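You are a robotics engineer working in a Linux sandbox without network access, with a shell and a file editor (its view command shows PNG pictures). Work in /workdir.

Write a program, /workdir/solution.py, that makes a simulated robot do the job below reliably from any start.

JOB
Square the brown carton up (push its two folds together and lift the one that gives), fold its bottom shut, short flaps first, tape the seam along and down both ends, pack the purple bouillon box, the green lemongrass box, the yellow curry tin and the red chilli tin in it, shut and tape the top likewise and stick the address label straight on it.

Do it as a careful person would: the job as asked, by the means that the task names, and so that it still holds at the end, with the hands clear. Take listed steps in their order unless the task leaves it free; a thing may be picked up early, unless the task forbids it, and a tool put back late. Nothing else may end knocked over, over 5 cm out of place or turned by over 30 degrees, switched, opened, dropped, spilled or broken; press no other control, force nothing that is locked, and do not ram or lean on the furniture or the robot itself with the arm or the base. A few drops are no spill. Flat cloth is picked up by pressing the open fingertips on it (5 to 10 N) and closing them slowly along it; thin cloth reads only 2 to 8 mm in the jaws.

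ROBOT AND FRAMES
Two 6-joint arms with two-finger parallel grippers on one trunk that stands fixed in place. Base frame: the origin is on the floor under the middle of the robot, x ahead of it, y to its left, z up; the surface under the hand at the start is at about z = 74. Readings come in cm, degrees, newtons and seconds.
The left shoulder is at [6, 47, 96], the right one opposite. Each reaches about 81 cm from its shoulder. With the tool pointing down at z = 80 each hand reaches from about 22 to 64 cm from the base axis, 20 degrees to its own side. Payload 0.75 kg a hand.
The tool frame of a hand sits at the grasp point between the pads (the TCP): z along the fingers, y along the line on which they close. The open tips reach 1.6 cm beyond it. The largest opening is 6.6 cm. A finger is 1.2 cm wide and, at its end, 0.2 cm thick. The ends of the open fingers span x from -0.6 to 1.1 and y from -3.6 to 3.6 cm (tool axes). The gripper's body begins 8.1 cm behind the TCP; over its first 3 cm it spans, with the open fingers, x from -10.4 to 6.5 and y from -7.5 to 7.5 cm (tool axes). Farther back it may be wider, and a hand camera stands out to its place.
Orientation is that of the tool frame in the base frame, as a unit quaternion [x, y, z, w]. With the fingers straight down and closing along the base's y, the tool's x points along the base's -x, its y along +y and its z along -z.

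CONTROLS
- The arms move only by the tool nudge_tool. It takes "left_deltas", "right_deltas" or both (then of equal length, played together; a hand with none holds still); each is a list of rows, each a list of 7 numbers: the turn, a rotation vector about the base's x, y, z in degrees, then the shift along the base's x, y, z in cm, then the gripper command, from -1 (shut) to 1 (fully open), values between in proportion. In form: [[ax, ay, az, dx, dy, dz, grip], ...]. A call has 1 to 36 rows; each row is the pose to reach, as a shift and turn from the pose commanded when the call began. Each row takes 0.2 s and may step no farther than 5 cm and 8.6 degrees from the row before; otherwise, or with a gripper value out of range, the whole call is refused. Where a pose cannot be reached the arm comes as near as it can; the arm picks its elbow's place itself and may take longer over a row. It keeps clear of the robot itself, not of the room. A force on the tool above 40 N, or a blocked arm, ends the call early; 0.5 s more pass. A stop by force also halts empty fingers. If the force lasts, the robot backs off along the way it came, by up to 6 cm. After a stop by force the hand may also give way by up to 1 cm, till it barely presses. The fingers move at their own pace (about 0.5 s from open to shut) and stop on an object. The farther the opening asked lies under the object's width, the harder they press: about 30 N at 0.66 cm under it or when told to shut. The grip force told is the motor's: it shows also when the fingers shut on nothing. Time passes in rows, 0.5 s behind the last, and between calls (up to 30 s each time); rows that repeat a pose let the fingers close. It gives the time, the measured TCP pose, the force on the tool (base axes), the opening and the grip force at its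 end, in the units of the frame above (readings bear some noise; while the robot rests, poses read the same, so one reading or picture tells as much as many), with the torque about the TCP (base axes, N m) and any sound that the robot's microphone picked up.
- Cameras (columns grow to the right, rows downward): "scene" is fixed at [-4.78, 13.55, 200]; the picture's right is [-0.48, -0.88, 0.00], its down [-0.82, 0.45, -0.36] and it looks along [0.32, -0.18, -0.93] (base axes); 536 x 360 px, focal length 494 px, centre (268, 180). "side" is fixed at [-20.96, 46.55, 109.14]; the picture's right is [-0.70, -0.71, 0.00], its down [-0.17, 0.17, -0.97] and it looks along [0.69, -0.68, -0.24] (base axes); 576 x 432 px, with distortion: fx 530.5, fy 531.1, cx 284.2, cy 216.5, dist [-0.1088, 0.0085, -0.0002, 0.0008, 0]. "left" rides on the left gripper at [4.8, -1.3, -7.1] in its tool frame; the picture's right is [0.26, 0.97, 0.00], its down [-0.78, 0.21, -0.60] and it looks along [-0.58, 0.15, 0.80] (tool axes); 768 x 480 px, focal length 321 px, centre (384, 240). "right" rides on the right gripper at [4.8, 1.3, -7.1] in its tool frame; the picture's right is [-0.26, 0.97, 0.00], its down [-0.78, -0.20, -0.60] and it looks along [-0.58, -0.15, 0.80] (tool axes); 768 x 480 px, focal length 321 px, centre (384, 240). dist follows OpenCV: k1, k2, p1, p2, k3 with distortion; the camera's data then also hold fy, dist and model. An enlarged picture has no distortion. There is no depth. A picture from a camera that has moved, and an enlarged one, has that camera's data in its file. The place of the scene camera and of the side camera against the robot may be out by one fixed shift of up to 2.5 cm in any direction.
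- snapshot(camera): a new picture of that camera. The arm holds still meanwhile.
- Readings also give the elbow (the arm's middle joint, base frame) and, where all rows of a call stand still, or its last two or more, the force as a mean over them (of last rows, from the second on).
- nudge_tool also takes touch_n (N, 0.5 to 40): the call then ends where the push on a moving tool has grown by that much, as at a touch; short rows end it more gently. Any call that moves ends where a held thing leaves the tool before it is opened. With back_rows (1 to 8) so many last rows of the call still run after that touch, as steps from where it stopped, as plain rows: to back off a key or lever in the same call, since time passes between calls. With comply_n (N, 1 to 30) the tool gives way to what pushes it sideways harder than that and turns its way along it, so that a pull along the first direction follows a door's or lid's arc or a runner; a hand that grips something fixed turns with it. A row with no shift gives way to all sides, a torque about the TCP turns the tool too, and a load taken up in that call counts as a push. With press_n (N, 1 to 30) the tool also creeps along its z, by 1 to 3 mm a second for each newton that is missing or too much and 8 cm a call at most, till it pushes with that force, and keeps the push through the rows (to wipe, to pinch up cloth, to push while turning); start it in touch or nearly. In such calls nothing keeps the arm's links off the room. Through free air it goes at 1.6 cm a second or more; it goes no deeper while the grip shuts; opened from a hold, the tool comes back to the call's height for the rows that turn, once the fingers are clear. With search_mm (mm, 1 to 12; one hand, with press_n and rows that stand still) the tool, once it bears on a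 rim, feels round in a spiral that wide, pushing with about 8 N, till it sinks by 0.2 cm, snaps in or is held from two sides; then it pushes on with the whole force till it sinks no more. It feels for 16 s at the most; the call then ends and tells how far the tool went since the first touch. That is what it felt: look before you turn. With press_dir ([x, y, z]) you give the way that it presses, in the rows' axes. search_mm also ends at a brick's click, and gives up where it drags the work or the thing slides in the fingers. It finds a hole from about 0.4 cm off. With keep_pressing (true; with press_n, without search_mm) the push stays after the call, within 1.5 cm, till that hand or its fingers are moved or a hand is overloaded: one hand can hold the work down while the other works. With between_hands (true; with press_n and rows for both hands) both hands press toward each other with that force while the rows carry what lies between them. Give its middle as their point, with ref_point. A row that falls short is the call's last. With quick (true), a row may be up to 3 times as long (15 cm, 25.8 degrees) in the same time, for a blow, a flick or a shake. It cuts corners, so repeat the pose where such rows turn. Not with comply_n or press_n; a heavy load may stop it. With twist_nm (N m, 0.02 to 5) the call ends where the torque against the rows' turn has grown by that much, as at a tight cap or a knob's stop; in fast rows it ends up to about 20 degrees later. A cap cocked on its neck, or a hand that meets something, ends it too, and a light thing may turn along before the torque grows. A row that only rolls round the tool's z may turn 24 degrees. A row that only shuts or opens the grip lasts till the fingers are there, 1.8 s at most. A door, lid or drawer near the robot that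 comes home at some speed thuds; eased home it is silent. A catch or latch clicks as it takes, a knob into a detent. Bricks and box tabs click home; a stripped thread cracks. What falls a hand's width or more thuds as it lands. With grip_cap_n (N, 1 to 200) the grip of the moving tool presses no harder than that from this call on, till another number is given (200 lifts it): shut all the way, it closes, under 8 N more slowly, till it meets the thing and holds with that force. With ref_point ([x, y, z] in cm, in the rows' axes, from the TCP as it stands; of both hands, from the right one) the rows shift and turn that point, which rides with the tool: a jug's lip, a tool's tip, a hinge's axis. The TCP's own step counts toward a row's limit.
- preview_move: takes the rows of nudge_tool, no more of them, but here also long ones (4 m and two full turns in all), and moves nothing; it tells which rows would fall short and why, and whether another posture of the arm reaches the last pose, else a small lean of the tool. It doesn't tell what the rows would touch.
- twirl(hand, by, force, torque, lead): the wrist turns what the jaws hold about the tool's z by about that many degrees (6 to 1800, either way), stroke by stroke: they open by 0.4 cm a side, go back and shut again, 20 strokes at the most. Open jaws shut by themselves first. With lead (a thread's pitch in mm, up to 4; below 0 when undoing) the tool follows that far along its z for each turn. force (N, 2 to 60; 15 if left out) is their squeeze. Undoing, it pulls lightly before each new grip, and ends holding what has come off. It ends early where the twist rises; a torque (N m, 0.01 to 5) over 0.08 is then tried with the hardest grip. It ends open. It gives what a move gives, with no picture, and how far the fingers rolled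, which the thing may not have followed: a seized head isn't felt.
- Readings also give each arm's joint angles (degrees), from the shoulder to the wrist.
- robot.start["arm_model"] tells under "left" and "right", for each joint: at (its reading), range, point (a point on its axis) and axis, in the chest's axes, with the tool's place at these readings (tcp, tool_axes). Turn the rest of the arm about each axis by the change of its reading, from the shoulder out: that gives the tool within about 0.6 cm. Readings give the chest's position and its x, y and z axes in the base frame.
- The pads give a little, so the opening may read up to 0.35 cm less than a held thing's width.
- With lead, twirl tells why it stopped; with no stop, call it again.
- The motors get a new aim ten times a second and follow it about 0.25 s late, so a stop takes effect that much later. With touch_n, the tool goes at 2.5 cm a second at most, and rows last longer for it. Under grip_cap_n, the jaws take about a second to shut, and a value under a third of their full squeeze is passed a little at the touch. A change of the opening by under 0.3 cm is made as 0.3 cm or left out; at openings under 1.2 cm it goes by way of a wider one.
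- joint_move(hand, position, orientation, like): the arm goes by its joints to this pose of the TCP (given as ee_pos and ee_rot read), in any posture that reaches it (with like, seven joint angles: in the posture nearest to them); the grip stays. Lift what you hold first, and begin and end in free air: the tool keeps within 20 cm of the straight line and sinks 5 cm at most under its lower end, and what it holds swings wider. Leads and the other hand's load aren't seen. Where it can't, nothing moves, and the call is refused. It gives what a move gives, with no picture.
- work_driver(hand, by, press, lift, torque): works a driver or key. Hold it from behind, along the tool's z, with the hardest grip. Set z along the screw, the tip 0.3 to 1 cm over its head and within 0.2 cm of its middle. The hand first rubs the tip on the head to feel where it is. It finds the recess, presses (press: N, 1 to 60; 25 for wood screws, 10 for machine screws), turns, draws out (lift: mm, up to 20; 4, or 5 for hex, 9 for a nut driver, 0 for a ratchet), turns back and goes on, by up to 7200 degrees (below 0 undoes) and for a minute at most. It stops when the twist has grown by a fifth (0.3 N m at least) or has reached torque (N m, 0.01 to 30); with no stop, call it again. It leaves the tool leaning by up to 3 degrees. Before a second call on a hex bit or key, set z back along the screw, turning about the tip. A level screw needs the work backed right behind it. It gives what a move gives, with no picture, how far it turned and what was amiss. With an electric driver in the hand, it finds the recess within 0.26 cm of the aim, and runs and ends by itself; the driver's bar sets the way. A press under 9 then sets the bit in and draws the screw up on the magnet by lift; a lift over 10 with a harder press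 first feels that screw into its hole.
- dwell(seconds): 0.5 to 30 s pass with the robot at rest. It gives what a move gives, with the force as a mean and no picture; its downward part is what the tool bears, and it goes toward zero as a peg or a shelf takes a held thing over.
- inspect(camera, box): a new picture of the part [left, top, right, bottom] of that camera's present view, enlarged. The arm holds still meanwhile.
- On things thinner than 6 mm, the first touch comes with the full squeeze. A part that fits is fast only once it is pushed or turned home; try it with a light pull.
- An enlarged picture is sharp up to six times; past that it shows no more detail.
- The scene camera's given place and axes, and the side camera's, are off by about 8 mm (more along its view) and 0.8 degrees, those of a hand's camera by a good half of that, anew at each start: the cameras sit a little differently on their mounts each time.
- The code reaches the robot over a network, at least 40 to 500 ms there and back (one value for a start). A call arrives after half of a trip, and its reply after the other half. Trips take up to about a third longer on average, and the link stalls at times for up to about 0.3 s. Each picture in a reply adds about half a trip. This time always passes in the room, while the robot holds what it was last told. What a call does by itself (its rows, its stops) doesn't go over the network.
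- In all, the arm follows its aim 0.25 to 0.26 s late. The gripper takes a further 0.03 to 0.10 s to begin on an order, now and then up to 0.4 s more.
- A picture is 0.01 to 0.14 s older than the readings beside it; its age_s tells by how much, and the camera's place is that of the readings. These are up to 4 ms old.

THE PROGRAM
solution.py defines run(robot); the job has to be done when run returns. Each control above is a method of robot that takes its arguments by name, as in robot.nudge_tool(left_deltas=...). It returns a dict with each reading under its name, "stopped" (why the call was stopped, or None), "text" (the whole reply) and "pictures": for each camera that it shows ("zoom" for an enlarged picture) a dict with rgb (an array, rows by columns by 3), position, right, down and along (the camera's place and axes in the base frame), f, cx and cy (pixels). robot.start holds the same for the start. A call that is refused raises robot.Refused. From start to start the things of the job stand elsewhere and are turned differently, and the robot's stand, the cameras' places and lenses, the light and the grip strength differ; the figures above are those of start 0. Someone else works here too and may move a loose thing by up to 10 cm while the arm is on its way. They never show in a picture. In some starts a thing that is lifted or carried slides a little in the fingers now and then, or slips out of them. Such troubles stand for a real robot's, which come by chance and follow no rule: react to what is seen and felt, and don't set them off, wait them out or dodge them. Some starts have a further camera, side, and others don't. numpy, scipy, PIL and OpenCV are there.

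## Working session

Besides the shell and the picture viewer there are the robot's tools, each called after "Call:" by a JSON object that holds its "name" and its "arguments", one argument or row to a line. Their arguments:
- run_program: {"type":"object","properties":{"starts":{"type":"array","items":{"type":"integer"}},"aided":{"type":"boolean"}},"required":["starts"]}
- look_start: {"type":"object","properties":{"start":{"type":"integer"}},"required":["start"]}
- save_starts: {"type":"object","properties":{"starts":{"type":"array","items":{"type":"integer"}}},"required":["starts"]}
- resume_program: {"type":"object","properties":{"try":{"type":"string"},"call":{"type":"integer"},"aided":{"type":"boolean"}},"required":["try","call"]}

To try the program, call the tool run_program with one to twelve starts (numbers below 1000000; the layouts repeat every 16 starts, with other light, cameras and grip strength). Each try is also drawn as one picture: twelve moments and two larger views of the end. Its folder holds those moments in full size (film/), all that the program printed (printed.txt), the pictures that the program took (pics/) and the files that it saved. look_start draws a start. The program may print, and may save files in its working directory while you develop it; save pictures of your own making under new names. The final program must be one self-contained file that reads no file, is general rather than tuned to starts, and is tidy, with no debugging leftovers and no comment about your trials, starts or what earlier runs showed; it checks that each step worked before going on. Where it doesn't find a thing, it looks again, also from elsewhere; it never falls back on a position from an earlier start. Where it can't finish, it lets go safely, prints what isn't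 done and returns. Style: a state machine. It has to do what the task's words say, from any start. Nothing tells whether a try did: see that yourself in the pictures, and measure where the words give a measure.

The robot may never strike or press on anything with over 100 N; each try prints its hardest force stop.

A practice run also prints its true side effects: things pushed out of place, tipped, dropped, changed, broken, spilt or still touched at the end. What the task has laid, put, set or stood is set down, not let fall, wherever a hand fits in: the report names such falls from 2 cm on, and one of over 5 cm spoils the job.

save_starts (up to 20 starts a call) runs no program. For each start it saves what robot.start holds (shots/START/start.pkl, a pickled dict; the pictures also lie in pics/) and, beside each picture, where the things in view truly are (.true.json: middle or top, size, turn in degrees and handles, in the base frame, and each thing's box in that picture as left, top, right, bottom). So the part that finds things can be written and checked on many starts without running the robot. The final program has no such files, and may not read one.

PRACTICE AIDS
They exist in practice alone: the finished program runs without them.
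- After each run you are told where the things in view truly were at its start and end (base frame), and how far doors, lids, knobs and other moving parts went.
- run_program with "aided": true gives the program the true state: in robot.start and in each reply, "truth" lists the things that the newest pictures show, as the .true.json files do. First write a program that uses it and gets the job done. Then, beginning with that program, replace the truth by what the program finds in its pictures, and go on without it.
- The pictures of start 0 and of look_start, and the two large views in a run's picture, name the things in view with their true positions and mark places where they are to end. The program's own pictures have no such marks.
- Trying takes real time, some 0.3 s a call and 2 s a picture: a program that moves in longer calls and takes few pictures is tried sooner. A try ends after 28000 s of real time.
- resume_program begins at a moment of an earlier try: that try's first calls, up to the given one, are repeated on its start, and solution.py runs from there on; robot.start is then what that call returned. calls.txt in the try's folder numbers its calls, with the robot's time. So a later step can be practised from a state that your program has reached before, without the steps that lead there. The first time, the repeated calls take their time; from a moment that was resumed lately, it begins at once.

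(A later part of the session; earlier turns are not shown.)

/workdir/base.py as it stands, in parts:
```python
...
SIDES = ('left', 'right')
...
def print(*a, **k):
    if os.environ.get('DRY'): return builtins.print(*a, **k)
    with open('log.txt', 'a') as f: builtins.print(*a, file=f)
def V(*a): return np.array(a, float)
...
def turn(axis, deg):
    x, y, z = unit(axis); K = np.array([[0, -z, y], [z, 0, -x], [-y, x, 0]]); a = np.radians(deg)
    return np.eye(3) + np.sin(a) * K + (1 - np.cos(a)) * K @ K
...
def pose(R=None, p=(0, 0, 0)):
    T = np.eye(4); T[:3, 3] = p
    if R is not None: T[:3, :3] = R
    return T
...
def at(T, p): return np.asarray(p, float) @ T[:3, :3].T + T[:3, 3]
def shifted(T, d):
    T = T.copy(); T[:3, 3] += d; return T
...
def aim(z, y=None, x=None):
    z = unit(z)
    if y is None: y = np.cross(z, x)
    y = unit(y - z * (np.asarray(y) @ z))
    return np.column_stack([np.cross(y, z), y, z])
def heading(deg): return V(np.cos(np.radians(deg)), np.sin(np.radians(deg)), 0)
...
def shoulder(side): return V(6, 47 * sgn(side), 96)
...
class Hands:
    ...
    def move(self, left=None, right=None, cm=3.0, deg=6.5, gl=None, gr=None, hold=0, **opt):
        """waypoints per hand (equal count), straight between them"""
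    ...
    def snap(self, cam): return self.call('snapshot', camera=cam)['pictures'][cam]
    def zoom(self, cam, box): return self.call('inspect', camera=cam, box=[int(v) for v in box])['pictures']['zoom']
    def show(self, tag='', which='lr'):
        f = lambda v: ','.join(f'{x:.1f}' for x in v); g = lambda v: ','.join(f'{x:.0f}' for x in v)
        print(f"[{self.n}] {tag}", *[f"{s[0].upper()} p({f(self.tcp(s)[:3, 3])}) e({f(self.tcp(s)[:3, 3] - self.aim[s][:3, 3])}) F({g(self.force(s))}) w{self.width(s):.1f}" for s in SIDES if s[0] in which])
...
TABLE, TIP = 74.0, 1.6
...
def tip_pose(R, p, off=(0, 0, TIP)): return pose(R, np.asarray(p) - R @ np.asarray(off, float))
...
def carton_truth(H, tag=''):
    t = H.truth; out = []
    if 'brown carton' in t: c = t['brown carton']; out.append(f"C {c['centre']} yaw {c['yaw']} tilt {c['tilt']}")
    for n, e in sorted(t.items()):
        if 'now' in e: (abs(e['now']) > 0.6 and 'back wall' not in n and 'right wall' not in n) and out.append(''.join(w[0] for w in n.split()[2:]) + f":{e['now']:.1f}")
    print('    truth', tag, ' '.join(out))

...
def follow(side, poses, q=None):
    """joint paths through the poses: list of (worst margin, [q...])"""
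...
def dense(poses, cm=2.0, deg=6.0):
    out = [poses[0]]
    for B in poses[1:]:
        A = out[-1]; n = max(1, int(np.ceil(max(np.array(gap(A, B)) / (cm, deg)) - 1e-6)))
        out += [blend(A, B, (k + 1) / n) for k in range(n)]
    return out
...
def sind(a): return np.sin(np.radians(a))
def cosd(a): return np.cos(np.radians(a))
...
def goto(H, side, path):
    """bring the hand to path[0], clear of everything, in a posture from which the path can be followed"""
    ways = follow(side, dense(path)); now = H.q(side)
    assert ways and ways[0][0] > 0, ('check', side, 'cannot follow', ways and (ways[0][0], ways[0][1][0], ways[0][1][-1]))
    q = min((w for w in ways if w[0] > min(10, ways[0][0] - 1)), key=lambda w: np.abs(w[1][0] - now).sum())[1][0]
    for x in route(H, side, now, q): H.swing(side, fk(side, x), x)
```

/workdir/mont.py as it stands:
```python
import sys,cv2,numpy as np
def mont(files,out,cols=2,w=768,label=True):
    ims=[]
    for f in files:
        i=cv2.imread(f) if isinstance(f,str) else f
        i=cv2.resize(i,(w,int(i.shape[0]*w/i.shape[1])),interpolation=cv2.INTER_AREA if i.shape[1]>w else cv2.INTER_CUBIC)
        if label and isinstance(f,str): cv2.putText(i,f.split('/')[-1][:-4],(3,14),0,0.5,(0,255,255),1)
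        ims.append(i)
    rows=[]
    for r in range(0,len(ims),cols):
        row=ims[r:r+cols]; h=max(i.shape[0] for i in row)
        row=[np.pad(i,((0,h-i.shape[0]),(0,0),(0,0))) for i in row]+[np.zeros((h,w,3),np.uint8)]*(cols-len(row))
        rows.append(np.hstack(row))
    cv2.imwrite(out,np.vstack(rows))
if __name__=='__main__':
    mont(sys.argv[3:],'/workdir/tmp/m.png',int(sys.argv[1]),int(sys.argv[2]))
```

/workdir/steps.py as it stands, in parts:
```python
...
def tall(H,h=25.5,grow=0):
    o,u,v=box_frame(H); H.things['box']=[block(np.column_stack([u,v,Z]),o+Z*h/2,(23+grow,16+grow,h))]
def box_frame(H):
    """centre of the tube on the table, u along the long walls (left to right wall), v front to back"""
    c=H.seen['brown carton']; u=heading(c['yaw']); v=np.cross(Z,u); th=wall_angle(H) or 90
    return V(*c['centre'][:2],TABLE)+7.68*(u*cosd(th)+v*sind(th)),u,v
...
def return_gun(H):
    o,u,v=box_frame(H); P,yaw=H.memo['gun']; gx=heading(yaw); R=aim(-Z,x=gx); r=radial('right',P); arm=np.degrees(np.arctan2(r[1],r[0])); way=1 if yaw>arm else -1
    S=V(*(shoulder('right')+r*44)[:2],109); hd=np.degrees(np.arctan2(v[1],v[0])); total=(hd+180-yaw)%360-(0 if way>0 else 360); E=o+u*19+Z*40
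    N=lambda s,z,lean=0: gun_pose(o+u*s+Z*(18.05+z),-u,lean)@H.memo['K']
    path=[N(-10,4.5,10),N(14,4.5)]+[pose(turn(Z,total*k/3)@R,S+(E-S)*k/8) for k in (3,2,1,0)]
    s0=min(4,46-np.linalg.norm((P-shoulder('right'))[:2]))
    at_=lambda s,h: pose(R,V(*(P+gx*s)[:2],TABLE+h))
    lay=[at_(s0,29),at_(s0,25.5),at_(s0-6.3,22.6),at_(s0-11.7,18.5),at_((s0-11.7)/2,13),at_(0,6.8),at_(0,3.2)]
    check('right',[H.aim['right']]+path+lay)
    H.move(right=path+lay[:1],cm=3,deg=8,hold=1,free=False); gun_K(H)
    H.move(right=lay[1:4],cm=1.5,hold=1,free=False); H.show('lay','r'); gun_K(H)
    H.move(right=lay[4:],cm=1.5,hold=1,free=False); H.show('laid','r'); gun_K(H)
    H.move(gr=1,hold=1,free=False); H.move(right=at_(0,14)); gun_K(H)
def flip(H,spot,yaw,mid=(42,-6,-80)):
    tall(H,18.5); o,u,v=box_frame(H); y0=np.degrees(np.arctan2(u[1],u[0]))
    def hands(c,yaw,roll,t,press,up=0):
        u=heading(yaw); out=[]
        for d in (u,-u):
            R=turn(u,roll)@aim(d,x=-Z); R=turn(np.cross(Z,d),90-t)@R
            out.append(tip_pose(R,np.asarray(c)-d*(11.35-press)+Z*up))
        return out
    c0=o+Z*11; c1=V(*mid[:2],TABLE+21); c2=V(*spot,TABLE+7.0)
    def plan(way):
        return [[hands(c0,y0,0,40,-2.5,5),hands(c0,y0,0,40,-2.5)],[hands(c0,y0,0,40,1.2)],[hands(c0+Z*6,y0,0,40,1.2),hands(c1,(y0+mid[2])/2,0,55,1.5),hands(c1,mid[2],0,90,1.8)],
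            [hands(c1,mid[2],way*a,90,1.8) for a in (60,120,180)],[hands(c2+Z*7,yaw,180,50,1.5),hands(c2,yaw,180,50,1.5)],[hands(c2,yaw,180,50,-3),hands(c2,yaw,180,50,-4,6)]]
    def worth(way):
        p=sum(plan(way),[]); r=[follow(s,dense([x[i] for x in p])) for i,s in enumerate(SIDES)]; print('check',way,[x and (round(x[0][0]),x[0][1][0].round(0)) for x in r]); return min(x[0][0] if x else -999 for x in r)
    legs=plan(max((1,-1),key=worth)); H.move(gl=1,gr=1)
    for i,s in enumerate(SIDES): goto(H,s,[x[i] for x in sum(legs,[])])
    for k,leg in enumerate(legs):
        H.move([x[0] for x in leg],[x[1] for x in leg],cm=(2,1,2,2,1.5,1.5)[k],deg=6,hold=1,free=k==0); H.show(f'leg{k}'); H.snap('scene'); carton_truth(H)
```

Call:
{"name": "resume_program", "arguments": {
  "try": "066_start24",
  "call": 127,
  "aided": true
}}

```text
start 24: the program crashed; ended at 239 s after 1 calls; force stops 0; side effects: kit gun is still touched; picture: runs/067_start24/film.png
truly, at the start (base frame, cm): brown carton middle [43.1, -2.4, 74.2], turned -76.0 degrees; purple bouillon box middle [36.5, 14.4, 75.6], turned 177.0 degrees; brown carton inside top [38.8, -3.4, 81.8], turned -76.0 degrees; green lemongrass box middle [39.8, 23.9, 75.7], turned 159.0 degrees; yellow curry tin middle [52.4, 16.5, 75.9], turned -108.0 degrees; red chilli tin middle [52.5, 27.1, 75.8], turned 156.0 degrees; address label middle [62.8, 21.5, 81.5], turned -105.0 degrees; brown carton left bottom flap middle [34.1, -1.0, 74.8], turned to 0.0 degrees (shut 90.0, open 0.0); brown carton front bottom flap middle [34.5, -4.5, 74.2], turned to 0.0 degrees (shut 90.0, open 0.0); brown carton back bottom flap middle [38.0, -19.0, 75.1], turned to 0.0 degrees (shut 90.0, open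 0.0); brown carton left wall middle [42.3, 1.0, 74.8], turned to 2.0 degrees (shut 90.0, open 0.0); brown carton back wall middle [46.6, -17.0, 75.1], turned to 178.0 degrees (shut 90.0, open 0.0); brown carton right bottom flap middle [39.2, -22.4, 74.4], turned to -0.0 degrees (shut 90.0, open 0.0); brown carton right wall middle [47.5, -20.4, 74.4], turned to 2.0 degrees (shut 90.0, open 0.0); brown carton left top flap middle [50.6, 3.0, 74.8], turned to 0.0 degrees (shut 90.0, open 0.0); brown carton front top flap middle [51.8, -0.3, 74.2], turned to 0.0 degrees (shut 90.0, open 0.0)
truly, at the end (base frame, cm): brown carton middle [35.0, -20.8, 86.6], turned -37.0 degrees; purple bouillon box middle [36.5, 14.4, 75.6], turned 177.0 degrees; brown carton inside top [39.7, -14.7, 91.1], turned -37.0 degrees; green lemongrass box middle [39.8, 23.9, 75.7], turned 159.0 degrees; yellow curry tin middle [52.4, 16.5, 75.9], turned -108.0 degrees; red chilli tin middle [52.5, 27.1, 75.8], turned 156.0 degrees; address label middle [62.8, 21.5, 81.5], turned -105.0 degrees; red tape gun middle [22.6, -1.1, 112.4], turned -37.0 degrees; brown carton left bottom flap middle [33.9, -10.6, 91.3], turned to 90.0 degrees (shut 90.0, open 0.0); brown carton left wall middle [31.0, -8.1, 86.6], turned to 87.5 degrees (shut 90.0, open 0.0); brown carton back bottom flap middle [42.5, -12.0, 91.7], turned to 90.3 degrees (shut 90.0, open 0.0); brown carton back wall middle [44.8, -8.9, 86.6], turned to 92.5 degrees (shut 90.0, open 0.0); brown carton left top flap middle [31.0, -8.1, 78.1], turned to -0.1 degrees (shut 90.0, open 0.0); brown carton front bottom flap middle [37.3, -17.8, 91.7], turned to 90.2 degrees (shut 90.0, open 0.0); brown carton back top flap middle [44.7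, -9.0, 77.8], turned to 1.9 degrees (shut 90.0, open 0.0); brown carton right bottom flap middle [45.9, -19.2, 91.3], turned to 91.0 degrees (shut 90.0, open 0.0)
truly, parts that move: brown carton left bottom flap turns from 90 (shut) to 0 (open) degrees: 0 at the start, 0 to 90 on the way, 90 at the end; brown carton front bottom flap turns from 90 (shut) to 0 (open) degrees: 0 at the start, 0 to 90.3 on the way, 90.2 at the end; brown carton back bottom flap turns from 90 (shut) to 0 (open) degrees: 0 at the start, 0 to 90.3 on the way, 90.3 at the end; brown carton left wall turns from 90 (shut) to 0 (open) degrees: 2 at the start, 2 to 87.5 on the way, 87.5 at the end; brown carton back wall turns from 90 (shut) to 0 (open) degrees: 178 at the start, 92.5 to 178 on the way, 92.5 at the end; brown carton right bottom flap turns from 90 (shut) to 0 (open) degrees: -0 at the start, -0 to 91 on the way, 91 at the end; brown carton right wall turns from 90 (shut) to 0 (open) degrees: 2 at the start, 2 to 87.5 on the way, 87.5 at the end; brown carton left top flap turns from 90 (shut) to 0 (open) degrees: 0 at the start, -0.1 to 0 on the way, -0.1 at the end
Traceback (most recent call last):
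  File "solution.py", line 6, in run
    return_gun(H)
    ~~~~~~~~~~^^^
  File "/workdir/steps.py", line 159, in return_gun
    o,u,v=box_frame(H); P,yaw=H.memo['gun']; gx=heading(yaw); R=aim(-Z,x=gx); r=radial('right',P); arm=np.degrees(np.arctan2(r[1],r[0])); way=1 if yaw>arm else -1
                              ~~~~~~^^^^^^^
KeyError: 'gun'
```

Call:
{"name": "resume_program", "arguments": {
  "try": "066_start24",
  "call": 126,
  "aided": true
}}

```text
start 24: the program crashed; ended at 277 s after 19 calls; force stops 0; side effects: none; picture: runs/068_start24/film.png
truly, at the start (base frame, cm): brown carton middle [43.1, -2.4, 74.2], turned -76.0 degrees; purple bouillon box middle [36.5, 14.4, 75.6], turned 177.0 degrees; brown carton inside top [38.8, -3.4, 81.8], turned -76.0 degrees; green lemongrass box middle [39.8, 23.9, 75.7], turned 159.0 degrees; yellow curry tin middle [52.4, 16.5, 75.9], turned -108.0 degrees; red chilli tin middle [52.5, 27.1, 75.8], turned 156.0 degrees; address label middle [62.8, 21.5, 81.5], turned -105.0 degrees; brown carton left bottom flap middle [34.1, -1.0, 74.8], turned to 0.0 degrees (shut 90.0, open 0.0); brown carton front bottom flap middle [34.5, -4.5, 74.2], turned to 0.0 degrees (shut 90.0, open 0.0); brown carton back bottom flap middle [38.0, -19.0, 75.1], turned to 0.0 degrees (shut 90.0, open 0.0); brown carton left wall middle [42.3, 1.0, 74.8], turned to 2.0 degrees (shut 90.0, open 0.0); brown carton back wall middle [46.6, -17.0, 75.1], turned to 178.0 degrees (shut 90.0, open 0.0); brown carton right bottom flap middle [39.2, -22.4, 74.4], turned to -0.0 degrees (shut 90.0, open 0.0); brown carton right wall middle [47.5, -20.4, 74.4], turned to 2.0 degrees (shut 90.0, open 0.0);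 brown carton left top flap middle [50.6, 3.0, 74.8], turned to 0.0 degrees (shut 90.0, open 0.0); brown carton front top flap middle [51.8, -0.3, 74.2], turned to 0.0 degrees (shut 90.0, open 0.0)
truly, at the end (base frame, cm): brown carton middle [41.4, -19.8, 86.6], turned -16.0 degrees; purple bouillon box middle [36.5, 14.4, 75.6], turned 177.0 degrees; brown carton inside top [43.5, -12.4, 91.1], turned -16.0 degrees; green lemongrass box middle [39.8, 23.9, 75.7], turned 159.0 degrees; yellow curry tin middle [52.4, 16.5, 75.9], turned -108.0 degrees; red chilli tin middle [52.5, 27.1, 75.8], turned 156.0 degrees; address label middle [62.8, 21.5, 81.5], turned -105.0 degrees; brown carton left wall middle [33.1, -9.3, 86.6], turned to 87.5 degrees (shut 90.0, open 0.0); brown carton left bottom flap middle [36.7, -10.5, 91.3], turned to 90.0 degrees (shut 90.0, open 0.0); brown carton left top flap middle [33.1, -9.3, 78.1], turned to -0.1 degrees (shut 90.0, open 0.0); brown carton front bottom flap middle [42.4, -16.1, 91.7], turned to 90.2 degrees (shut 90.0, open 0.0); brown carton back bottom flap middle [45.2, -8.9, 91.7], turned to 90.3 degrees (shut 90.0, open 0.0); brown carton back wall middle [46.3, -5.2, 86.6], turned to 92.5 degrees (shut 90.0, open 0.0); wooden leg middle [46.1, -53.2, 78.0], turned -90.0 degrees; red tape gun middle [56.7, -33.8, 76.9], turned 21.0 degrees; thumb nut middle [39.1, -51.3, 74.6], turned -90.0 degrees
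truly, parts that move: brown carton left bottom flap turns from 90 (shut) to 0 (open) degrees: 0 at the start, 0 to 90 on the way, 90 at the end; brown carton front bottom flap turns from 90 (shut) to 0 (open) degrees: 0 at the start, 0 to 90.3 on the way, 90.2 at the end; brown carton back bottom flap turns from 90 (shut) to 0 (open) degrees: 0 at the start, 0 to 90.3 on the way, 90.3 at the end; brown carton left wall turns from 90 (shut) to 0 (open) degrees: 2 at the start, 2 to 87.5 on the way, 87.5 at the end; brown carton back wall turns from 90 (shut) to 0 (open) degrees: 178 at the start, 92.5 to 178 on the way, 92.5 at the end; brown carton right bottom flap turns from 90 (shut) to 0 (open) degrees: -0 at the start, -0 to 91 on the way, 90.9 at the end; brown carton right wall turns from 90 (shut) to 0 (open) degrees: 2 at the start, 2 to 87.5 on the way, 87.5 at the end; brown carton left top flap turns from 90 (shut) to 0 (open) degrees: 0 at the start, -0.1 to 0 on the way, -0.1 at the end
Traceback (most recent call last):
  File "solution.py", line 7, in run
    flip(H,(42,-3),-60)
    ~~~~^^^^^^^^^^^^^^^
  File "/workdir/steps.py", line 186, in flip
    for i,s in enumerate(SIDES): goto(H,s,[x[i] for x in sum(legs,[])])
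                                 ~~~~^^^^^^^^^^^^^^^^^^^^^^^^^^^^^^^^^^
  File "/workdir/base.py", line 382, in goto
    assert ways and ways[0][0] > 0, ('check', side, 'cannot follow', ways and (ways[0][0], ways[0][1][0], ways[0][1][-1]))
           ^^^^^^^^^^^^^^^^^^^^^^^
AssertionError: ('check', 'right', 'cannot follow', [])
```

```bash
cd /workdir && cut -c1-250 runs/068_start24/log.txt; tail -22 runs/068_start24/calls.txt | tr '\n' ';'; python3 mont.py 3 600 $(ls runs/068_start24/pics/*scene.png | tail -6)
```

```text
  check right  [(3, [92.0, 29.0, 26.0, -46.0, 102.0, 9.0], [11.0, 31.0, 104.0, 0.0, 45.0, 171.0])]
   gun {'centre': [55.3, -34.5, 91.8], 'yaw': 19.0, 'tilt': 66, 'foot_top_z': [76.5, 107.1], 'handles': [[52.4, -37.3, 100.4]]}
[138] lay R p(39.9,-41.9,92.6) e(0.1,0.0,0.1) F(8,1,-2) w2.2
   gun {'centre': [48.0, -37.0, 85.5], 'yaw': 20.0, 'tilt': 40, 'foot_top_z': [73.3, 97.7], 'handles': [[41.9, -41.1, 91.6]]}
[140] laid R p(47.1,-39.4,77.2) e(0.0,-0.1,-0.0) F(0,0,2) w2.2
   gun {'centre': [56.7, -33.8, 77.1], 'yaw': 21.0, 'tilt': 1, 'foot_top_z': [73.8, 80.3], 'handles': [[48.6, -38.7, 77.3]]}
   gun {'centre': [56.7, -33.8, 76.9], 'yaw': 21.0, 'tilt': 0, 'foot_top_z': [74.0, 79.8], 'handles': [[48.6, -38.8, 76.9]]}
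check 1 [(9, array([  78.,   41.,   65.,  139.,  -60., -102.])), []]
check -1 [(-58, array([  78.,   41.,   65.,  139.,  -60., -102.])), []]
124 231.6 s snapshot;125 233.9 s nudge_tool;126 236.7 s nudge_tool;127 238.5 s nudge_tool;128 246.5 s nudge_tool;129 250.4 s nudge_tool;130 250.8 s snapshot;131 254.5 s nudge_tool;132 254.8 s snapshot;133 258.5 s nudge_tool;134 258.8 s snapshot;135 260.3 s nudge_tool;136 261.9 s nudge_tool;137 262.1 s snapshot;138 263.3 s nudge_tool;139 268.1 s joint_move;140 269.8 s joint_move;141 271.5 s joint_move;142 272.7 s joint_move;143 274.0 s joint_move;144 275.6 s joint_move;145 277.4 s joint_move;
```

View /workdir/tmp/m.png

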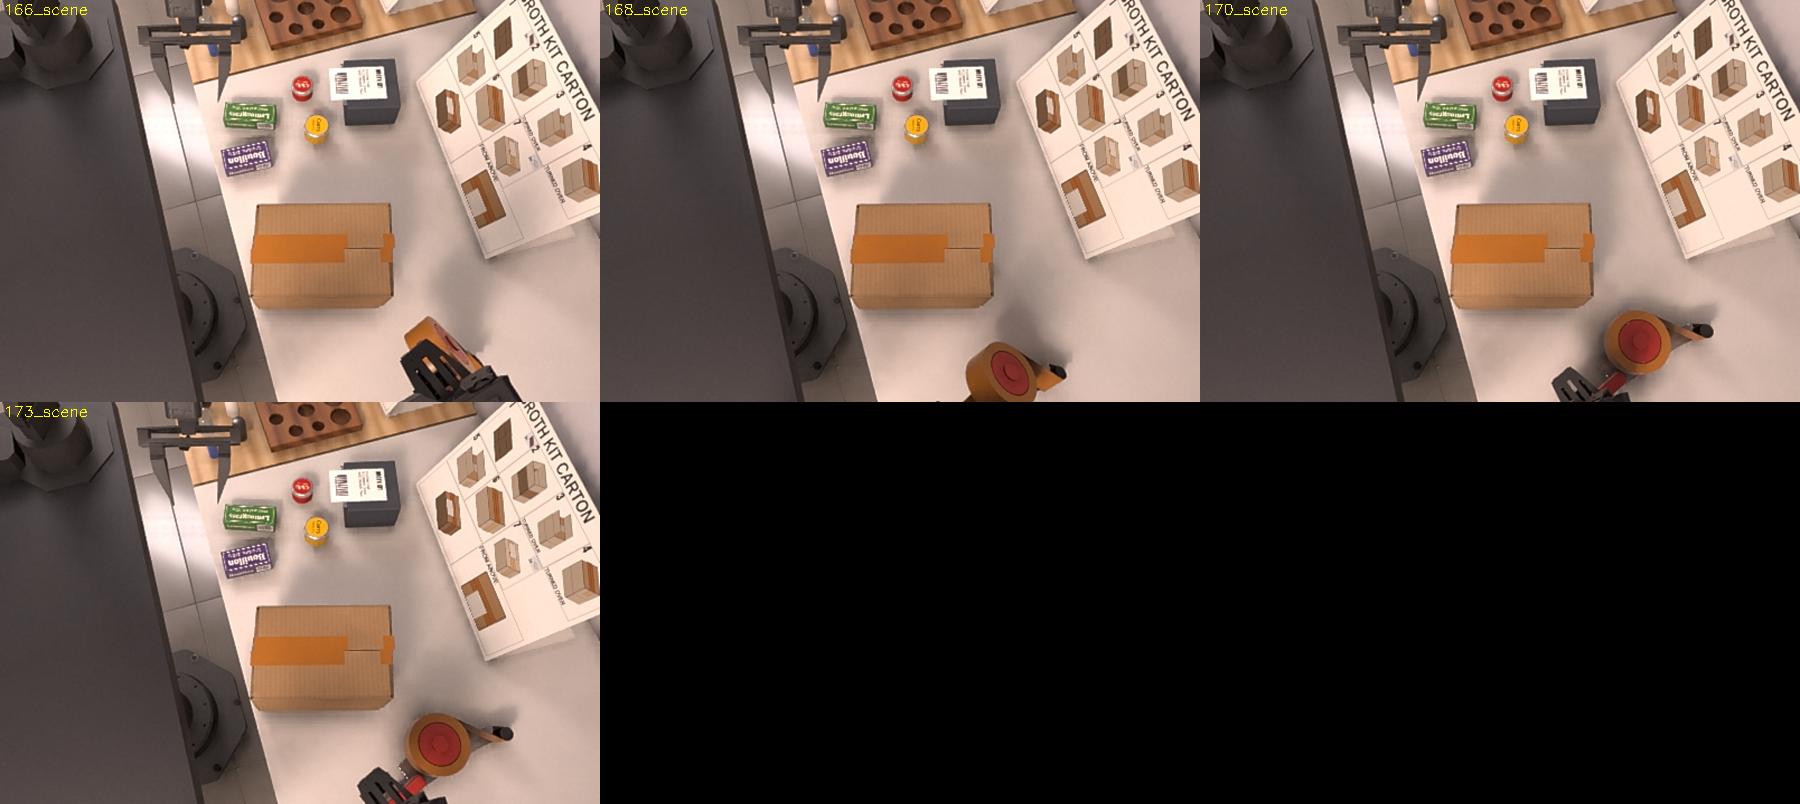

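```bash
cd /workdir
python3 - <<'E'
s=open('steps.py').read()
s=s.replace("S=V(*(shoulder('right')+r*44)[:2],109); hd=np.degrees(np.arctan2(v[1],v[0])); total=(hd+180-yaw)%360-(0 if way>0 else 360); E=o+u*19+Z*40","S=V(46,-44,109); hd=np.degrees(np.arctan2(v[1],v[0])); total=(hd+180-yaw)%360-(0 if way>0 else 360); E=o+u*22-v*8+Z*38")
s=s.replace("path=[N(-10,4.5,10),N(14,4.5)]+[pose(turn(Z,total*k/3)@R,S+(E-S)*k/8) for k in (3,2,1,0)]","path=[N(-10,4.5,10),N(14,4.5)]+[pose(turn(Z,total*k/3)@turn(Z,-9*(k==0)*0)@R,S+(E-S)*k/8) for k in (3,2,1)]")
open('steps.py','w').write(s)
E
cat > solution.py <<'E'
import sys; sys.path.insert(0,'/workdir')
from steps import *
def run(robot):
    H=Hands(robot); o,u,v=box_frame(H)
    H.move(left=shifted(H.aim['left'],V(0,12,8)))
    return_gun(H); H.zoom('scene',[370,60,536,240])
    flip(H,(42,-3),-60)
E
python3 dry.py 8@236.7
```

```text
  check right  [(3, [92.0, 29.0, 26.0, -46.0, 102.0, 9.0], [11.0, 31.0, 104.0, 0.0, 45.0, 171.0])]
check 1 [(9, array([ 75.,  29.,  87., -40.,  38.,  65.])), (-6, array([  15.,   56.,   37., -147., -111.,   58.]))]
check -1 [(13, array([  75.,   29.,   87.,  140.,  -38., -115.])), (12, array([  15.,   56.,   37.,   33.,  111., -122.]))]
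dry ok
```

Call:
{"name": "resume_program", "arguments": {
  "try": "066_start24",
  "call": 126,
  "aided": true
}}

```text
start 24: the program ran to its end; ended at 306 s after 37 calls; force stops 0; side effects: kit carton back bottom is still touched; picture: runs/069_start24/film.png
truly, at the start (base frame, cm): brown carton middle [43.1, -2.4, 74.2], turned -76.0 degrees; purple bouillon box middle [36.5, 14.4, 75.6], turned 177.0 degrees; brown carton inside top [38.8, -3.4, 81.8], turned -76.0 degrees; green lemongrass box middle [39.8, 23.9, 75.7], turned 159.0 degrees; yellow curry tin middle [52.4, 16.5, 75.9], turned -108.0 degrees; red chilli tin middle [52.5, 27.1, 75.8], turned 156.0 degrees; address label middle [62.8, 21.5, 81.5], turned -105.0 degrees; brown carton left bottom flap middle [34.1, -1.0, 74.8], turned to 0.0 degrees (shut 90.0, open 0.0); brown carton front bottom flap middle [34.5, -4.5, 74.2], turned to 0.0 degrees (shut 90.0, open 0.0); brown carton back bottom flap middle [38.0, -19.0, 75.1], turned to 0.0 degrees (shut 90.0, open 0.0); brown carton left wall middle [42.3, 1.0, 74.8], turned to 2.0 degrees (shut 90.0, open 0.0); brown carton back wall middle [46.6, -17.0, 75.1], turned to 178.0 degrees (shut 90.0, open 0.0); brown carton right bottom flap middle [39.2, -22.4, 74.4], turned to -0.0 degrees (shut 90.0, open 0.0); brown carton right wall middle [47.5, -20.4, 74.4], turned to 2.0 degrees (shut 90.0, open 0.0); brown carton left top flap middle [50.6, 3.0, 74.8], turned to 0.0 degrees (shut 90.0, open 0.0); brown carton front top flap middle [51.8, -0.3, 74.2], turned to 0.0 degrees (shut 90.0, open 0.0)
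truly, at the end (base frame, cm): brown carton middle [29.4, -14.1, 86.6], turned -60.0 degrees; purple bouillon box middle [36.5, 14.4, 75.6], turned 177.0 degrees; brown carton inside top [36.1, -10.2, 91.0], turned -60.0 degrees; green lemongrass box middle [39.8, 23.9, 75.7], turned 159.0 degrees; yellow curry tin middle [52.4, 16.5, 75.9], turned -108.0 degrees; red chilli tin middle [52.5, 27.1, 75.8], turned 156.0 degrees; address label middle [62.8, 21.5, 81.5], turned -105.0 degrees; brown carton right bottom flap middle [40.1, -16.8, 91.1], turned to 90.8 degrees (shut 90.0, open 0.0); brown carton left wall middle [30.6, -0.8, 86.5], turned to 87.5 degrees (shut 90.0, open 0.0); brown carton back bottom flap middle [39.8, -8.8, 91.5], turned to 90.3 degrees (shut 90.0, open 0.0); brown carton left bottom flap middle [32.4, -4.2, 91.2], turned to 90.0 degrees (shut 90.0, open 0.0); brown carton back wall middle [43.0, -6.9, 86.4], turned to 92.5 degrees (shut 90.0, open 0.0); brown carton right wall middle [41.8, -20.1, 86.5], turned to 87.5 degrees (shut 90.0, open 0.0); brown carton left top flap middle [30.6, -0.8, 78.0], turned to -0.1 degrees (shut 90.0, open 0.0); brown carton front bottom flap middle [32.8, -12.1, 91.6], turned to 90.2 degrees (shut 90.0, open 0.0); brown carton right top flap middle [41.7, -20.1, 78.0], turned to 1.0 degrees (shut 90.0, open 0.0)
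truly, parts that move: brown carton left bottom flap turns from 90 (shut) to 0 (open) degrees: 0 at the start, 0 to 90 on the way, 90 at the end; brown carton front bottom flap turns from 90 (shut) to 0 (open) degrees: 0 at the start, 0 to 90.2 on the way, 90.2 at the end; brown carton back bottom flap turns from 90 (shut) to 0 (open) degrees: 0 at the start, 0 to 90.3 on the way, 90.3 at the end; brown carton left wall turns from 90 (shut) to 0 (open) degrees: 2 at the start, 2 to 87.5 on the way, 87.5 at the end; brown carton back wall turns from 90 (shut) to 0 (open) degrees: 178 at the start, 92.5 to 178 on the way, 92.5 at the end; brown carton right bottom flap turns from 90 (shut) to 0 (open) degrees: -0 at the start, -0 to 91 on the way, 90.8 at the end; brown carton right wall turns from 90 (shut) to 0 (open) degrees: 2 at the start, 2 to 87.5 on the way, 87.5 at the end; brown carton left top flap turns from 90 (shut) to 0 (open) degrees: 0 at the start, -0.1 to 0 on the way, -0.1 at the end
```

```bash
cd /workdir && cut -c1-200 runs/069_start24/log.txt | tail -16; tail -30 runs/069_start24/calls.txt | tr '\n' ';'; python3 mont.py 3 600 $(ls runs/069_start24/pics/*scene.png | tail -6); cp tmp/m.png tmp/m1.png; ls runs/069_start24/pics/*zoom*png; python3 -c "
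import cv2,glob
im=cv2.imread(glob.glob('runs/069_start24/pics/*zoom*png')[0]); print(im.shape); cv2.imwrite('tmp/m.png',cv2.rotate(im,cv2.ROTATE_90_COUNTERCLOCKWISE))"
```

```text
[159] leg0 L p(28.3,-5.7,86.0) e(0.3,0.2,-0.2) F(-0,-2,3) w6.6 R p(51.7,-23.8,85.9) e(-0.0,0.0,-0.3) F(-2,-0,3) w6.6
    truth  C [35.0, -20.8, 86.6] yaw -37.0 tilt 90 bbf:90.3 fbf:90.2 lbf:90.0 lw:87.5 rbf:91.0 rtf:1.0
[161] leg1 L p(29.6,-8.2,85.5) e(-1.3,-0.0,-0.7) F(-8,15,1) w6.6 R p(49.7,-23.5,85.8) e(0.9,-1.9,-0.4) F(19,-0,-2) w6.6
    truth  C [35.2, -21.6, 86.6] yaw -35.0 tilt 90 bbf:90.3 fbf:90.2 lbf:90.0 lw:87.5 rbf:91.0 rtf:1.0
  ! 163 None ['left hand out of reach, approached as far as the arm can: row 10 (row 10: joint 4, 6 at its end (1 is at the shoulder); short by 1.1 cm and 2.0 degree']
[163] leg2 L p(35.9,3.0,95.3) e(0.0,0.0,0.0) F(4,-8,-2) w6.6 R p(47.8,-15.7,95.4) e(0.0,0.0,0.0) F(11,3,-1) w6.6
    truth  C [32.2, -16.8, 86.6] yaw -48.0 tilt 90 bbf:90.3 fbf:90.2 lbf:90.0 lw:87.5 rbf:90.8 rtf:1.0
  ! 165 None ['left hand out of reach, approached as far as the arm can: row 1 (row 1: joint 4, 6 at its end (1 is at the shoulder); short by 0.5 cm and 5.0 degrees)']
[165] leg3 L p(36.2,3.2,95.4) e(0.0,0.0,0.0) F(4,-7,-1) w6.6 R p(47.4,-15.7,96.1) e(0.0,0.0,0.0) F(12,3,-1) w6.6
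    truth  C [32.2, -16.8, 86.6] yaw -48.0 tilt 90 bbf:90.3 fbf:90.2 lbf:90.0 lw:87.5 rbf:90.8 rtf:1.0
  ! 167 None ['left hand out of reach, approached as far as the arm can: row 22 (row 22: joint 4 at its end (1 is at the shoulder); short by 0.3 cm and 3.0 degrees)']
[167] leg4 L p(36.6,5.8,92.4) e(0.0,0.0,0.0) F(1,-1,4) w6.6 R p(48.9,-14.0,95.3) e(0.0,0.0,0.0) F(3,-2,16) w6.5
    truth  C [29.7, -13.9, 86.6] yaw -60.0 tilt 90 bbf:90.3 fbf:90.2 lbf:90.0 lw:87.5 rbf:90.8 rtf:1.0
  ! 169 None ['left hand out of reach, approached as far as the arm can: row 2 (row 2: joint 4 at its end (1 is at the shoulder); short by 0.7 cm and 3.0 degrees)']
[169] leg5 L p(36.4,6.9,90.8) e(0.0,0.0,0.0) F(1,-2,4) w6.6 R p(49.2,-14.2,94.9) e(0.0,0.0,0.0) F(0,-3,28) w6.4
    truth  C [29.4, -14.1, 86.6] yaw -60.0 tilt 91 bbf:90.3 fbf:90.2 lbf:90.0 lw:87.5 rbf:90.8 rtf:1.0
134 258.6 s snapshot;135 260.1 s nudge_tool;136 261.7 s nudge_tool;137 261.9 s snapshot;138 262.4 s inspect;139 263.6 s nudge_tool;140 270.3 s joint_move;141 271.6 s joint_move;142 272.7 s joint_move;143 274.5 s joint_move;144 276.0 s joint_move;145 278.2 s joint_move;146 280.2 s joint_move;147 281.6 s joint_move;148 283.0 s joint_move;149 284.6 s joint_move;150 285.8 s joint_move;151 288.9 s joint_move;152 290.7 s nudge_tool;153 291.1 s snapshot;154 293.0 s nudge_tool;155 293.2 s snapshot;156 296.4 s nudge_tool;157 296.6 s snapshot;158 297.8 s nudge_tool;159 298.1 s snapshot;160 303.4 s nudge_tool;161 303.7 s snapshot;162 305.1 s nudge_tool;163 305.4 s snapshot;runs/069_start24/pics/175_zoom.png
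(360, 536, 3)
```

View /workdir/tmp/m1.png

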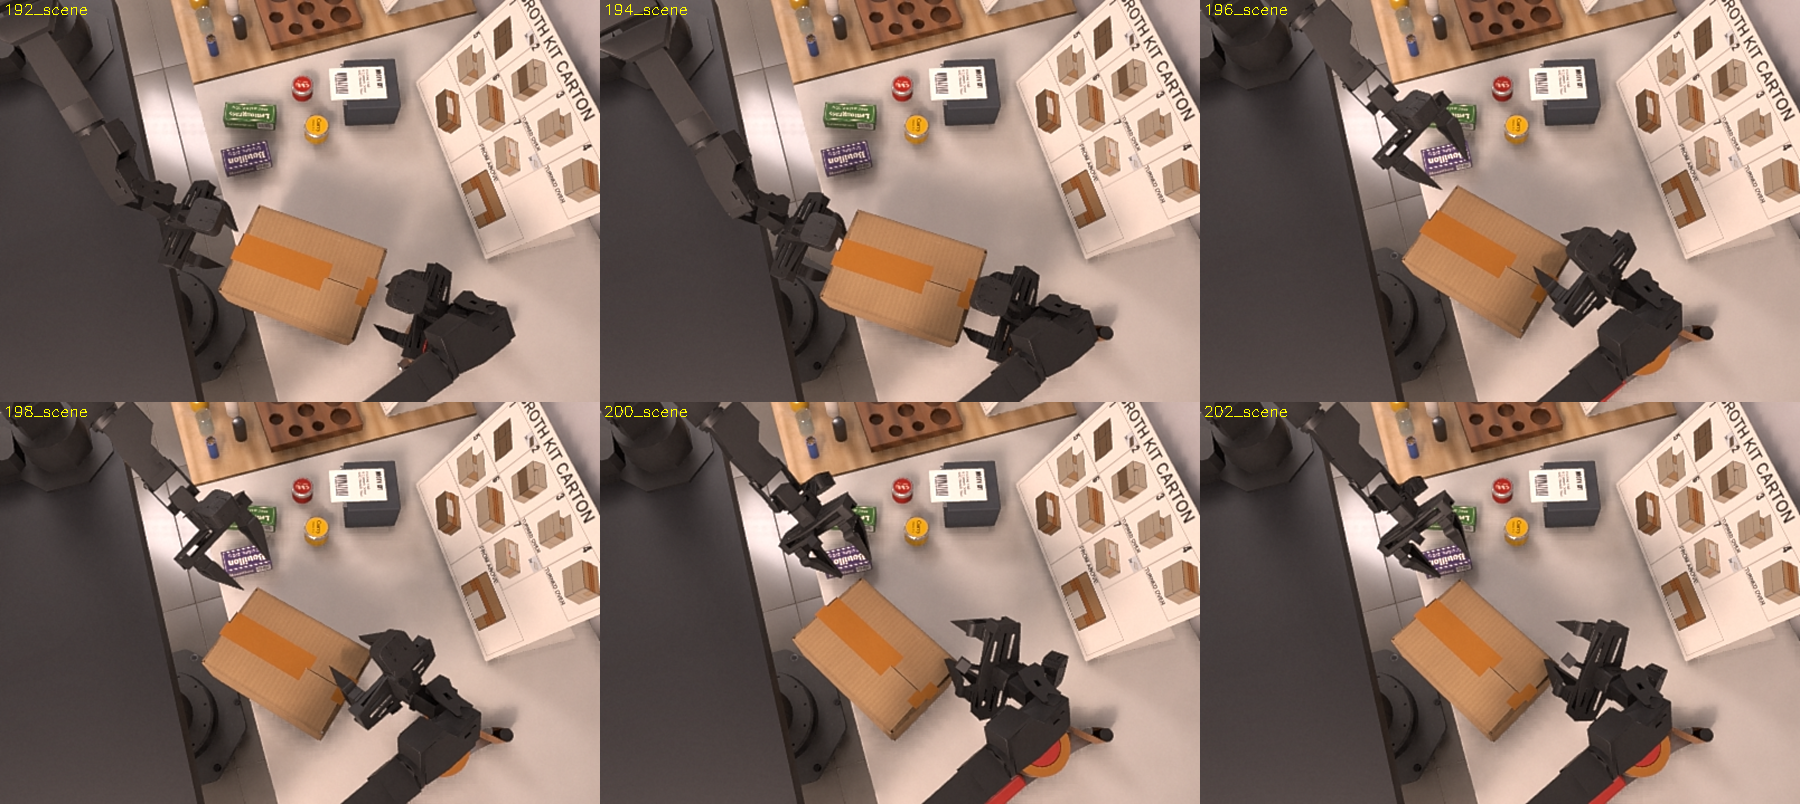

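View /workdir/tmp/m.png

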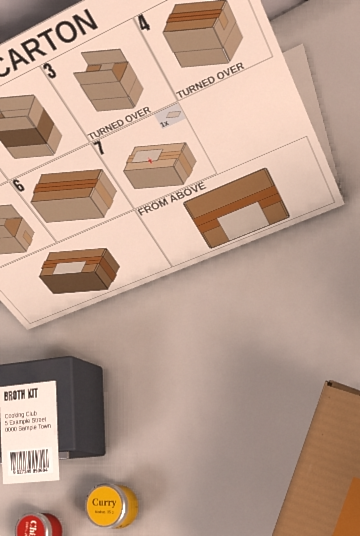

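```bash
cd /workdir
python3 - <<'E'
s=open('steps.py').read()
s=s[:s.index('def flip(')]+'''def flip(H,spot,yaw,mid=(44,-6),phi=40):
    tall(H,18.5); o,u,v=box_frame(H); B0=pose(np.column_stack([u,v,Z]),o+Z*11.5)
    M=V(11.35-3.3*sind(phi),-(7.85-3.3*cosd(phi)),0); al=np.degrees(np.arctan2(M[1],M[0])); y0=np.degrees(np.arctan2(u[1],u[0]))
    def hands(c,a,roll,t,press):
        """a: heading of the line from the left hand to the right one"""
        B=pose(turn(heading(a),roll)@turn(Z,a-al),c); out=[]
        for k in (-1,1):
            d=-k*heading(-phi); R=B[:3,:3]@aim(d,x=Z); R=turn(R[:,1],(90-t)*np.sign(-R[2,0])*-1*np.sign(1))@R if 0 else turn(np.cross(Z,R[:,2]),90-t)@R
            out.append(tip_pose(R,at(B,k*M+d*press)))
        return out
    c0=o+Z*11.5; c1=V(*mid,TABLE+21); c2=V(*spot,TABLE+6.4); a0=y0+al; a2=yaw-al
    def plan(way):
        return [[hands(c0+Z*5,a0,0,50,-5.5),hands(c0,a0,0,50,-4.5)],[hands(c0,a0,0,50,1.3)],[hands(c0+Z*5,a0,0,50,1.3),hands(c1,-85,0,90,1.6)],
            [hands(c1,-85,way*a,90,1.6) for a in (30,60,90,120,150,180)],[hands(c2+Z*6,a2,180,50,1.3),hands(c2,a2,180,50,1.3)],[hands(c2,a2,180,50,-4.5),hands(c2+Z*6,a2,180,50,-6)]]
    def worth(way):
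        p=sum(plan(way),[]); r=[follow(s,dense([x[i] for x in p])) for i,s in enumerate(SIDES)]; print('check',way,[x and (round(x[0][0]),x[0][1][0].round(0),np.abs(np.array(x[0][1])[:,4]).min().round()) for x in r]); return min(x[0][0] if x else -999 for x in r)
    legs=plan(max((1,-1),key=worth)); H.move(gl=1,gr=1)
    for i,s in enumerate(SIDES): goto(H,s,[x[i] for x in sum(legs,[])])
    for k,leg in enumerate(legs):
        r=H.move([x[0] for x in leg],[x[1] for x in leg],cm=(2,1,2,2,1.5,1.5)[k],deg=6,hold=1,free=k==0); H.show(f'leg{k}'); H.snap('scene'); carton_truth(H)
        assert not r['stopped'] and 'short' not in r['text']
'''
open('steps.py','w').write(s)
E
cat > solution.py <<'E'
import sys; sys.path.insert(0,'/workdir')
from steps import *
def run(robot):
    H=Hands(robot)
    flip(H,(43,-5),-90)
E
python3 dry.py 8@263.6
```

```text
check 1 [(-42, array([ 51.,  18., 109.,  74.,  20.,  89.]), np.float64(6.0)), (5, array([ 1., 24., 99., 50., 77., 57.]), np.float64(66.0))]
check -1 [(27, array([  51.,   18.,  109., -106.,  -20.,  -91.]), np.float64(6.0)), (2, array([   1.,   24.,   99., -130.,  -77., -123.]), np.float64(66.0))]
dry ok
```

```bash
cd /workdir && sed -i 's/(43,-5),-90/(43,-5),-112/' solution.py && python3 dry.py 8@263.6; sed -i 's/(43,-5),-112/(43,-5),-112,mid=(44,-8)/' solution.py && python3 dry.py 8@263.6
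```

```text
check 1 [(22, array([ 51.,  18., 109.,  74.,  20.,  89.]), np.float64(17.0)), (29, array([ 1., 24., 99., 50., 77., 57.]), np.float64(62.0))]
check -1 [(27, array([  51.,   18.,  109., -106.,  -20.,  -91.]), np.float64(17.0)), (14, array([   1.,   24.,   99., -130.,  -77., -123.]), np.float64(62.0))]
dry ok
check 1 [(22, array([ 51.,  18., 109.,  74.,  20.,  89.]), np.float64(17.0)), (29, array([ 1., 24., 99., 50., 77., 57.]), np.float64(62.0))]
check -1 [(28, array([  51.,   18.,  109., -106.,  -20.,  -91.]), np.float64(17.0)), (13, array([   1.,   24.,   99., -130.,  -77., -123.]), np.float64(62.0))]
dry ok
```

Call:
{"name": "resume_program", "arguments": {
  "try": "069_start24",
  "call": 139,
  "aided": true
}}

```text
start 24: the program ran to its end; ended at 293 s after 15 calls; force stops 0; side effects: none; picture: runs/070_start24/film.png
truly, at the start (base frame, cm): brown carton middle [43.1, -2.4, 74.2], turned -76.0 degrees; purple bouillon box middle [36.5, 14.4, 75.6], turned 177.0 degrees; brown carton inside top [38.8, -3.4, 81.8], turned -76.0 degrees; green lemongrass box middle [39.8, 23.9, 75.7], turned 159.0 degrees; yellow curry tin middle [52.4, 16.5, 75.9], turned -108.0 degrees; red chilli tin middle [52.5, 27.1, 75.8], turned 156.0 degrees; address label middle [62.8, 21.5, 81.5], turned -105.0 degrees; brown carton left bottom flap middle [34.1, -1.0, 74.8], turned to 0.0 degrees (shut 90.0, open 0.0); brown carton front bottom flap middle [34.5, -4.5, 74.2], turned to 0.0 degrees (shut 90.0, open 0.0); brown carton back bottom flap middle [38.0, -19.0, 75.1], turned to 0.0 degrees (shut 90.0, open 0.0); brown carton left wall middle [42.3, 1.0, 74.8], turned to 2.0 degrees (shut 90.0, open 0.0); brown carton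 back wall middle [46.6, -17.0, 75.1], turned to 178.0 degrees (shut 90.0, open 0.0); brown carton right bottom flap middle [39.2, -22.4, 74.4], turned to -0.0 degrees (shut 90.0, open 0.0); brown carton right wall middle [47.5, -20.4, 74.4], turned to 2.0 degrees (shut 90.0, open 0.0); brown carton left top flap middle [50.6, 3.0, 74.8], turned to 0.0 degrees (shut 90.0, open 0.0); brown carton front top flap middle [51.8, -0.3, 74.2], turned to 0.0 degrees (shut 90.0, open 0.0)
truly, at the end (base frame, cm): brown carton middle [50.4, -8.5, 79.2], turned -120.0 degrees; purple bouillon box middle [36.5, 14.4, 75.6], turned 177.0 degrees; brown carton inside top [43.8, -4.6, 74.8], turned -120.0 degrees; green lemongrass box middle [39.8, 23.9, 75.7], turned 159.0 degrees; yellow curry tin middle [52.4, 16.5, 75.9], turned -108.0 degrees; red chilli tin middle [52.5, 27.1, 75.8], turned 156.0 degrees; address label middle [62.8, 21.5, 81.5], turned -105.0 degrees; brown carton right top flap middle [38.1, -14.5, 87.7], turned to 1.0 degrees (shut 90.0, open 0.0); brown carton left top flap middle [49.3, 4.8, 87.7], turned to -0.1 degrees (shut 90.0, open 0.0); brown carton right wall middle [38.0, -14.6, 79.2], turned to 87.4 degrees (shut 90.0, open 0.0); brown carton back top flap middle [36.8, -1.3, 88.1], turned to -0.5 degrees (shut 90.0, open 0.0); brown carton front top flap middle [50.2, -8.4, 88.1], turned to 4.6 degrees (shut 90.0, open 0.0); brown carton left wall middle [49.3, 4.8, 79.2], turned to 87.4 degrees (shut 90.0, open 0.0); brown carton back wall middle [36.8, -1.3, 79.2], turned to 92.6 degrees (shut 90.0, open 0.0); brown carton right bottom flap middle [39.8, -11.2, 74.6], turned to 90.0 degrees (shut 90.0, open 0.0); brown carton left bottom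 flap middle [47.5, 1.4, 74.6], turned to 90.0 degrees (shut 90.0, open 0.0)
truly, parts that move: brown carton left bottom flap turns from 90 (shut) to 0 (open) degrees: 0 at the start, 0 to 90 on the way, 90 at the end; brown carton front bottom flap turns from 90 (shut) to 0 (open) degrees: 0 at the start, 0 to 90.2 on the way, 90.2 at the end; brown carton back bottom flap turns from 90 (shut) to 0 (open) degrees: 0 at the start, 0 to 90.3 on the way, 90.3 at the end; brown carton left wall turns from 90 (shut) to 0 (open) degrees: 2 at the start, 2 to 87.5 on the way, 87.4 at the end; brown carton back wall turns from 90 (shut) to 0 (open) degrees: 178 at the start, 92.5 to 178 on the way, 92.6 at the end; brown carton right bottom flap turns from 90 (shut) to 0 (open) degrees: -0 at the start, -0 to 91 on the way, 90 at the end; brown carton right wall turns from 90 (shut) to 0 (open) degrees: 2 at the start, 2 to 87.5 on the way, 87.4 at the end; brown carton left top flap turns from 90 (shut) to 0 (open) degrees: 0 at the start, -0.1 to 0 on the way, -0.1 at the end
```

```bash
cd /workdir && cut -c1-170 runs/070_start24/log.txt | tail -12; tail -3 runs/070_start24/calls.txt | tr '\n' ';'; python3 mont.py 3 536 $(ls runs/070_start24/pics/*scene.png | tail -6)
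```

```text
[4] leg0 L p(33.9,1.0,86.0) e(-0.3,0.3,-0.6) F(-3,6,3) w6.6 R p(44.9,-30.2,86.2) e(-0.2,-0.2,-0.3) F(1,-1,2) w6.6
    truth  C [35.0, -20.8, 86.6] yaw -37.0 tilt 90 fbf:90.2 ftf:4.6 lbf:90.0 lw:87.5 rbf:91.0 rtf:1.0
[6] leg1 L p(35.4,-4.7,86.3) e(-0.1,0.3,-0.2) F(-11,18,8) w6.6 R p(45.1,-27.0,86.2) e(1.4,-2.6,-0.3) F(13,-9,-4) w6.6
    truth  C [36.1, -22.0, 86.6] yaw -33.0 tilt 90 bbf:90.3 fbf:90.2 lbf:90.0 lw:87.5 rbf:91.0 rtf:1.0
[8] leg2 L p(43.4,3.4,94.4) e(0.4,0.7,-0.6) F(-9,9,3) w6.6 R p(46.2,-20.6,94.7) e(1.3,-2.0,-0.3) F(2,-6,2) w6.6
    truth  C [39.0, -13.1, 96.6] yaw -50.0 tilt 94 bbf:90.3 ftf:4.6 lbf:90.0 lw:87.5 rbf:91.0 rtf:1.0
[10] leg3 L p(44.6,3.9,94.3) e(1.5,1.3,-0.7) F(-0,5,2) w6.6 R p(45.7,-19.9,94.5) e(0.8,-1.3,-0.5) F(1,-6,-5) w6.6
    truth  C [51.8, -11.7, 91.9] yaw -124.0 tilt 86 bbf:90.3 ftf:4.6 lbf:90.0 lw:87.4 rbf:90.0 rtf:1.0
[12] leg4 L p(42.5,6.6,81.5) e(1.0,1.2,0.0) F(-4,9,7) w6.6 R p(44.8,-16.6,81.3) e(0.3,-1.1,-0.1) F(-6,-7,7) w6.6
    truth  C [50.6, -8.5, 79.2] yaw -121.0 tilt 90 ftf:4.6 lbf:90.0 lw:87.4 rbf:90.0 rtf:1.0
[14] leg5 L p(39.4,12.4,87.2) e(0.1,-0.0,-0.2) F(5,-4,-5) w6.6 R p(46.6,-22.4,87.0) e(-0.1,0.0,-0.4) F(2,1,-5) w6.6
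    truth  C [50.4, -8.5, 79.2] yaw -120.0 tilt 90 ftf:4.6 lbf:90.0 lw:87.4 rbf:90.0 rtf:1.0
152 289.9 s snapshot;153 292.9 s nudge_tool;154 293.2 s snapshot;
```

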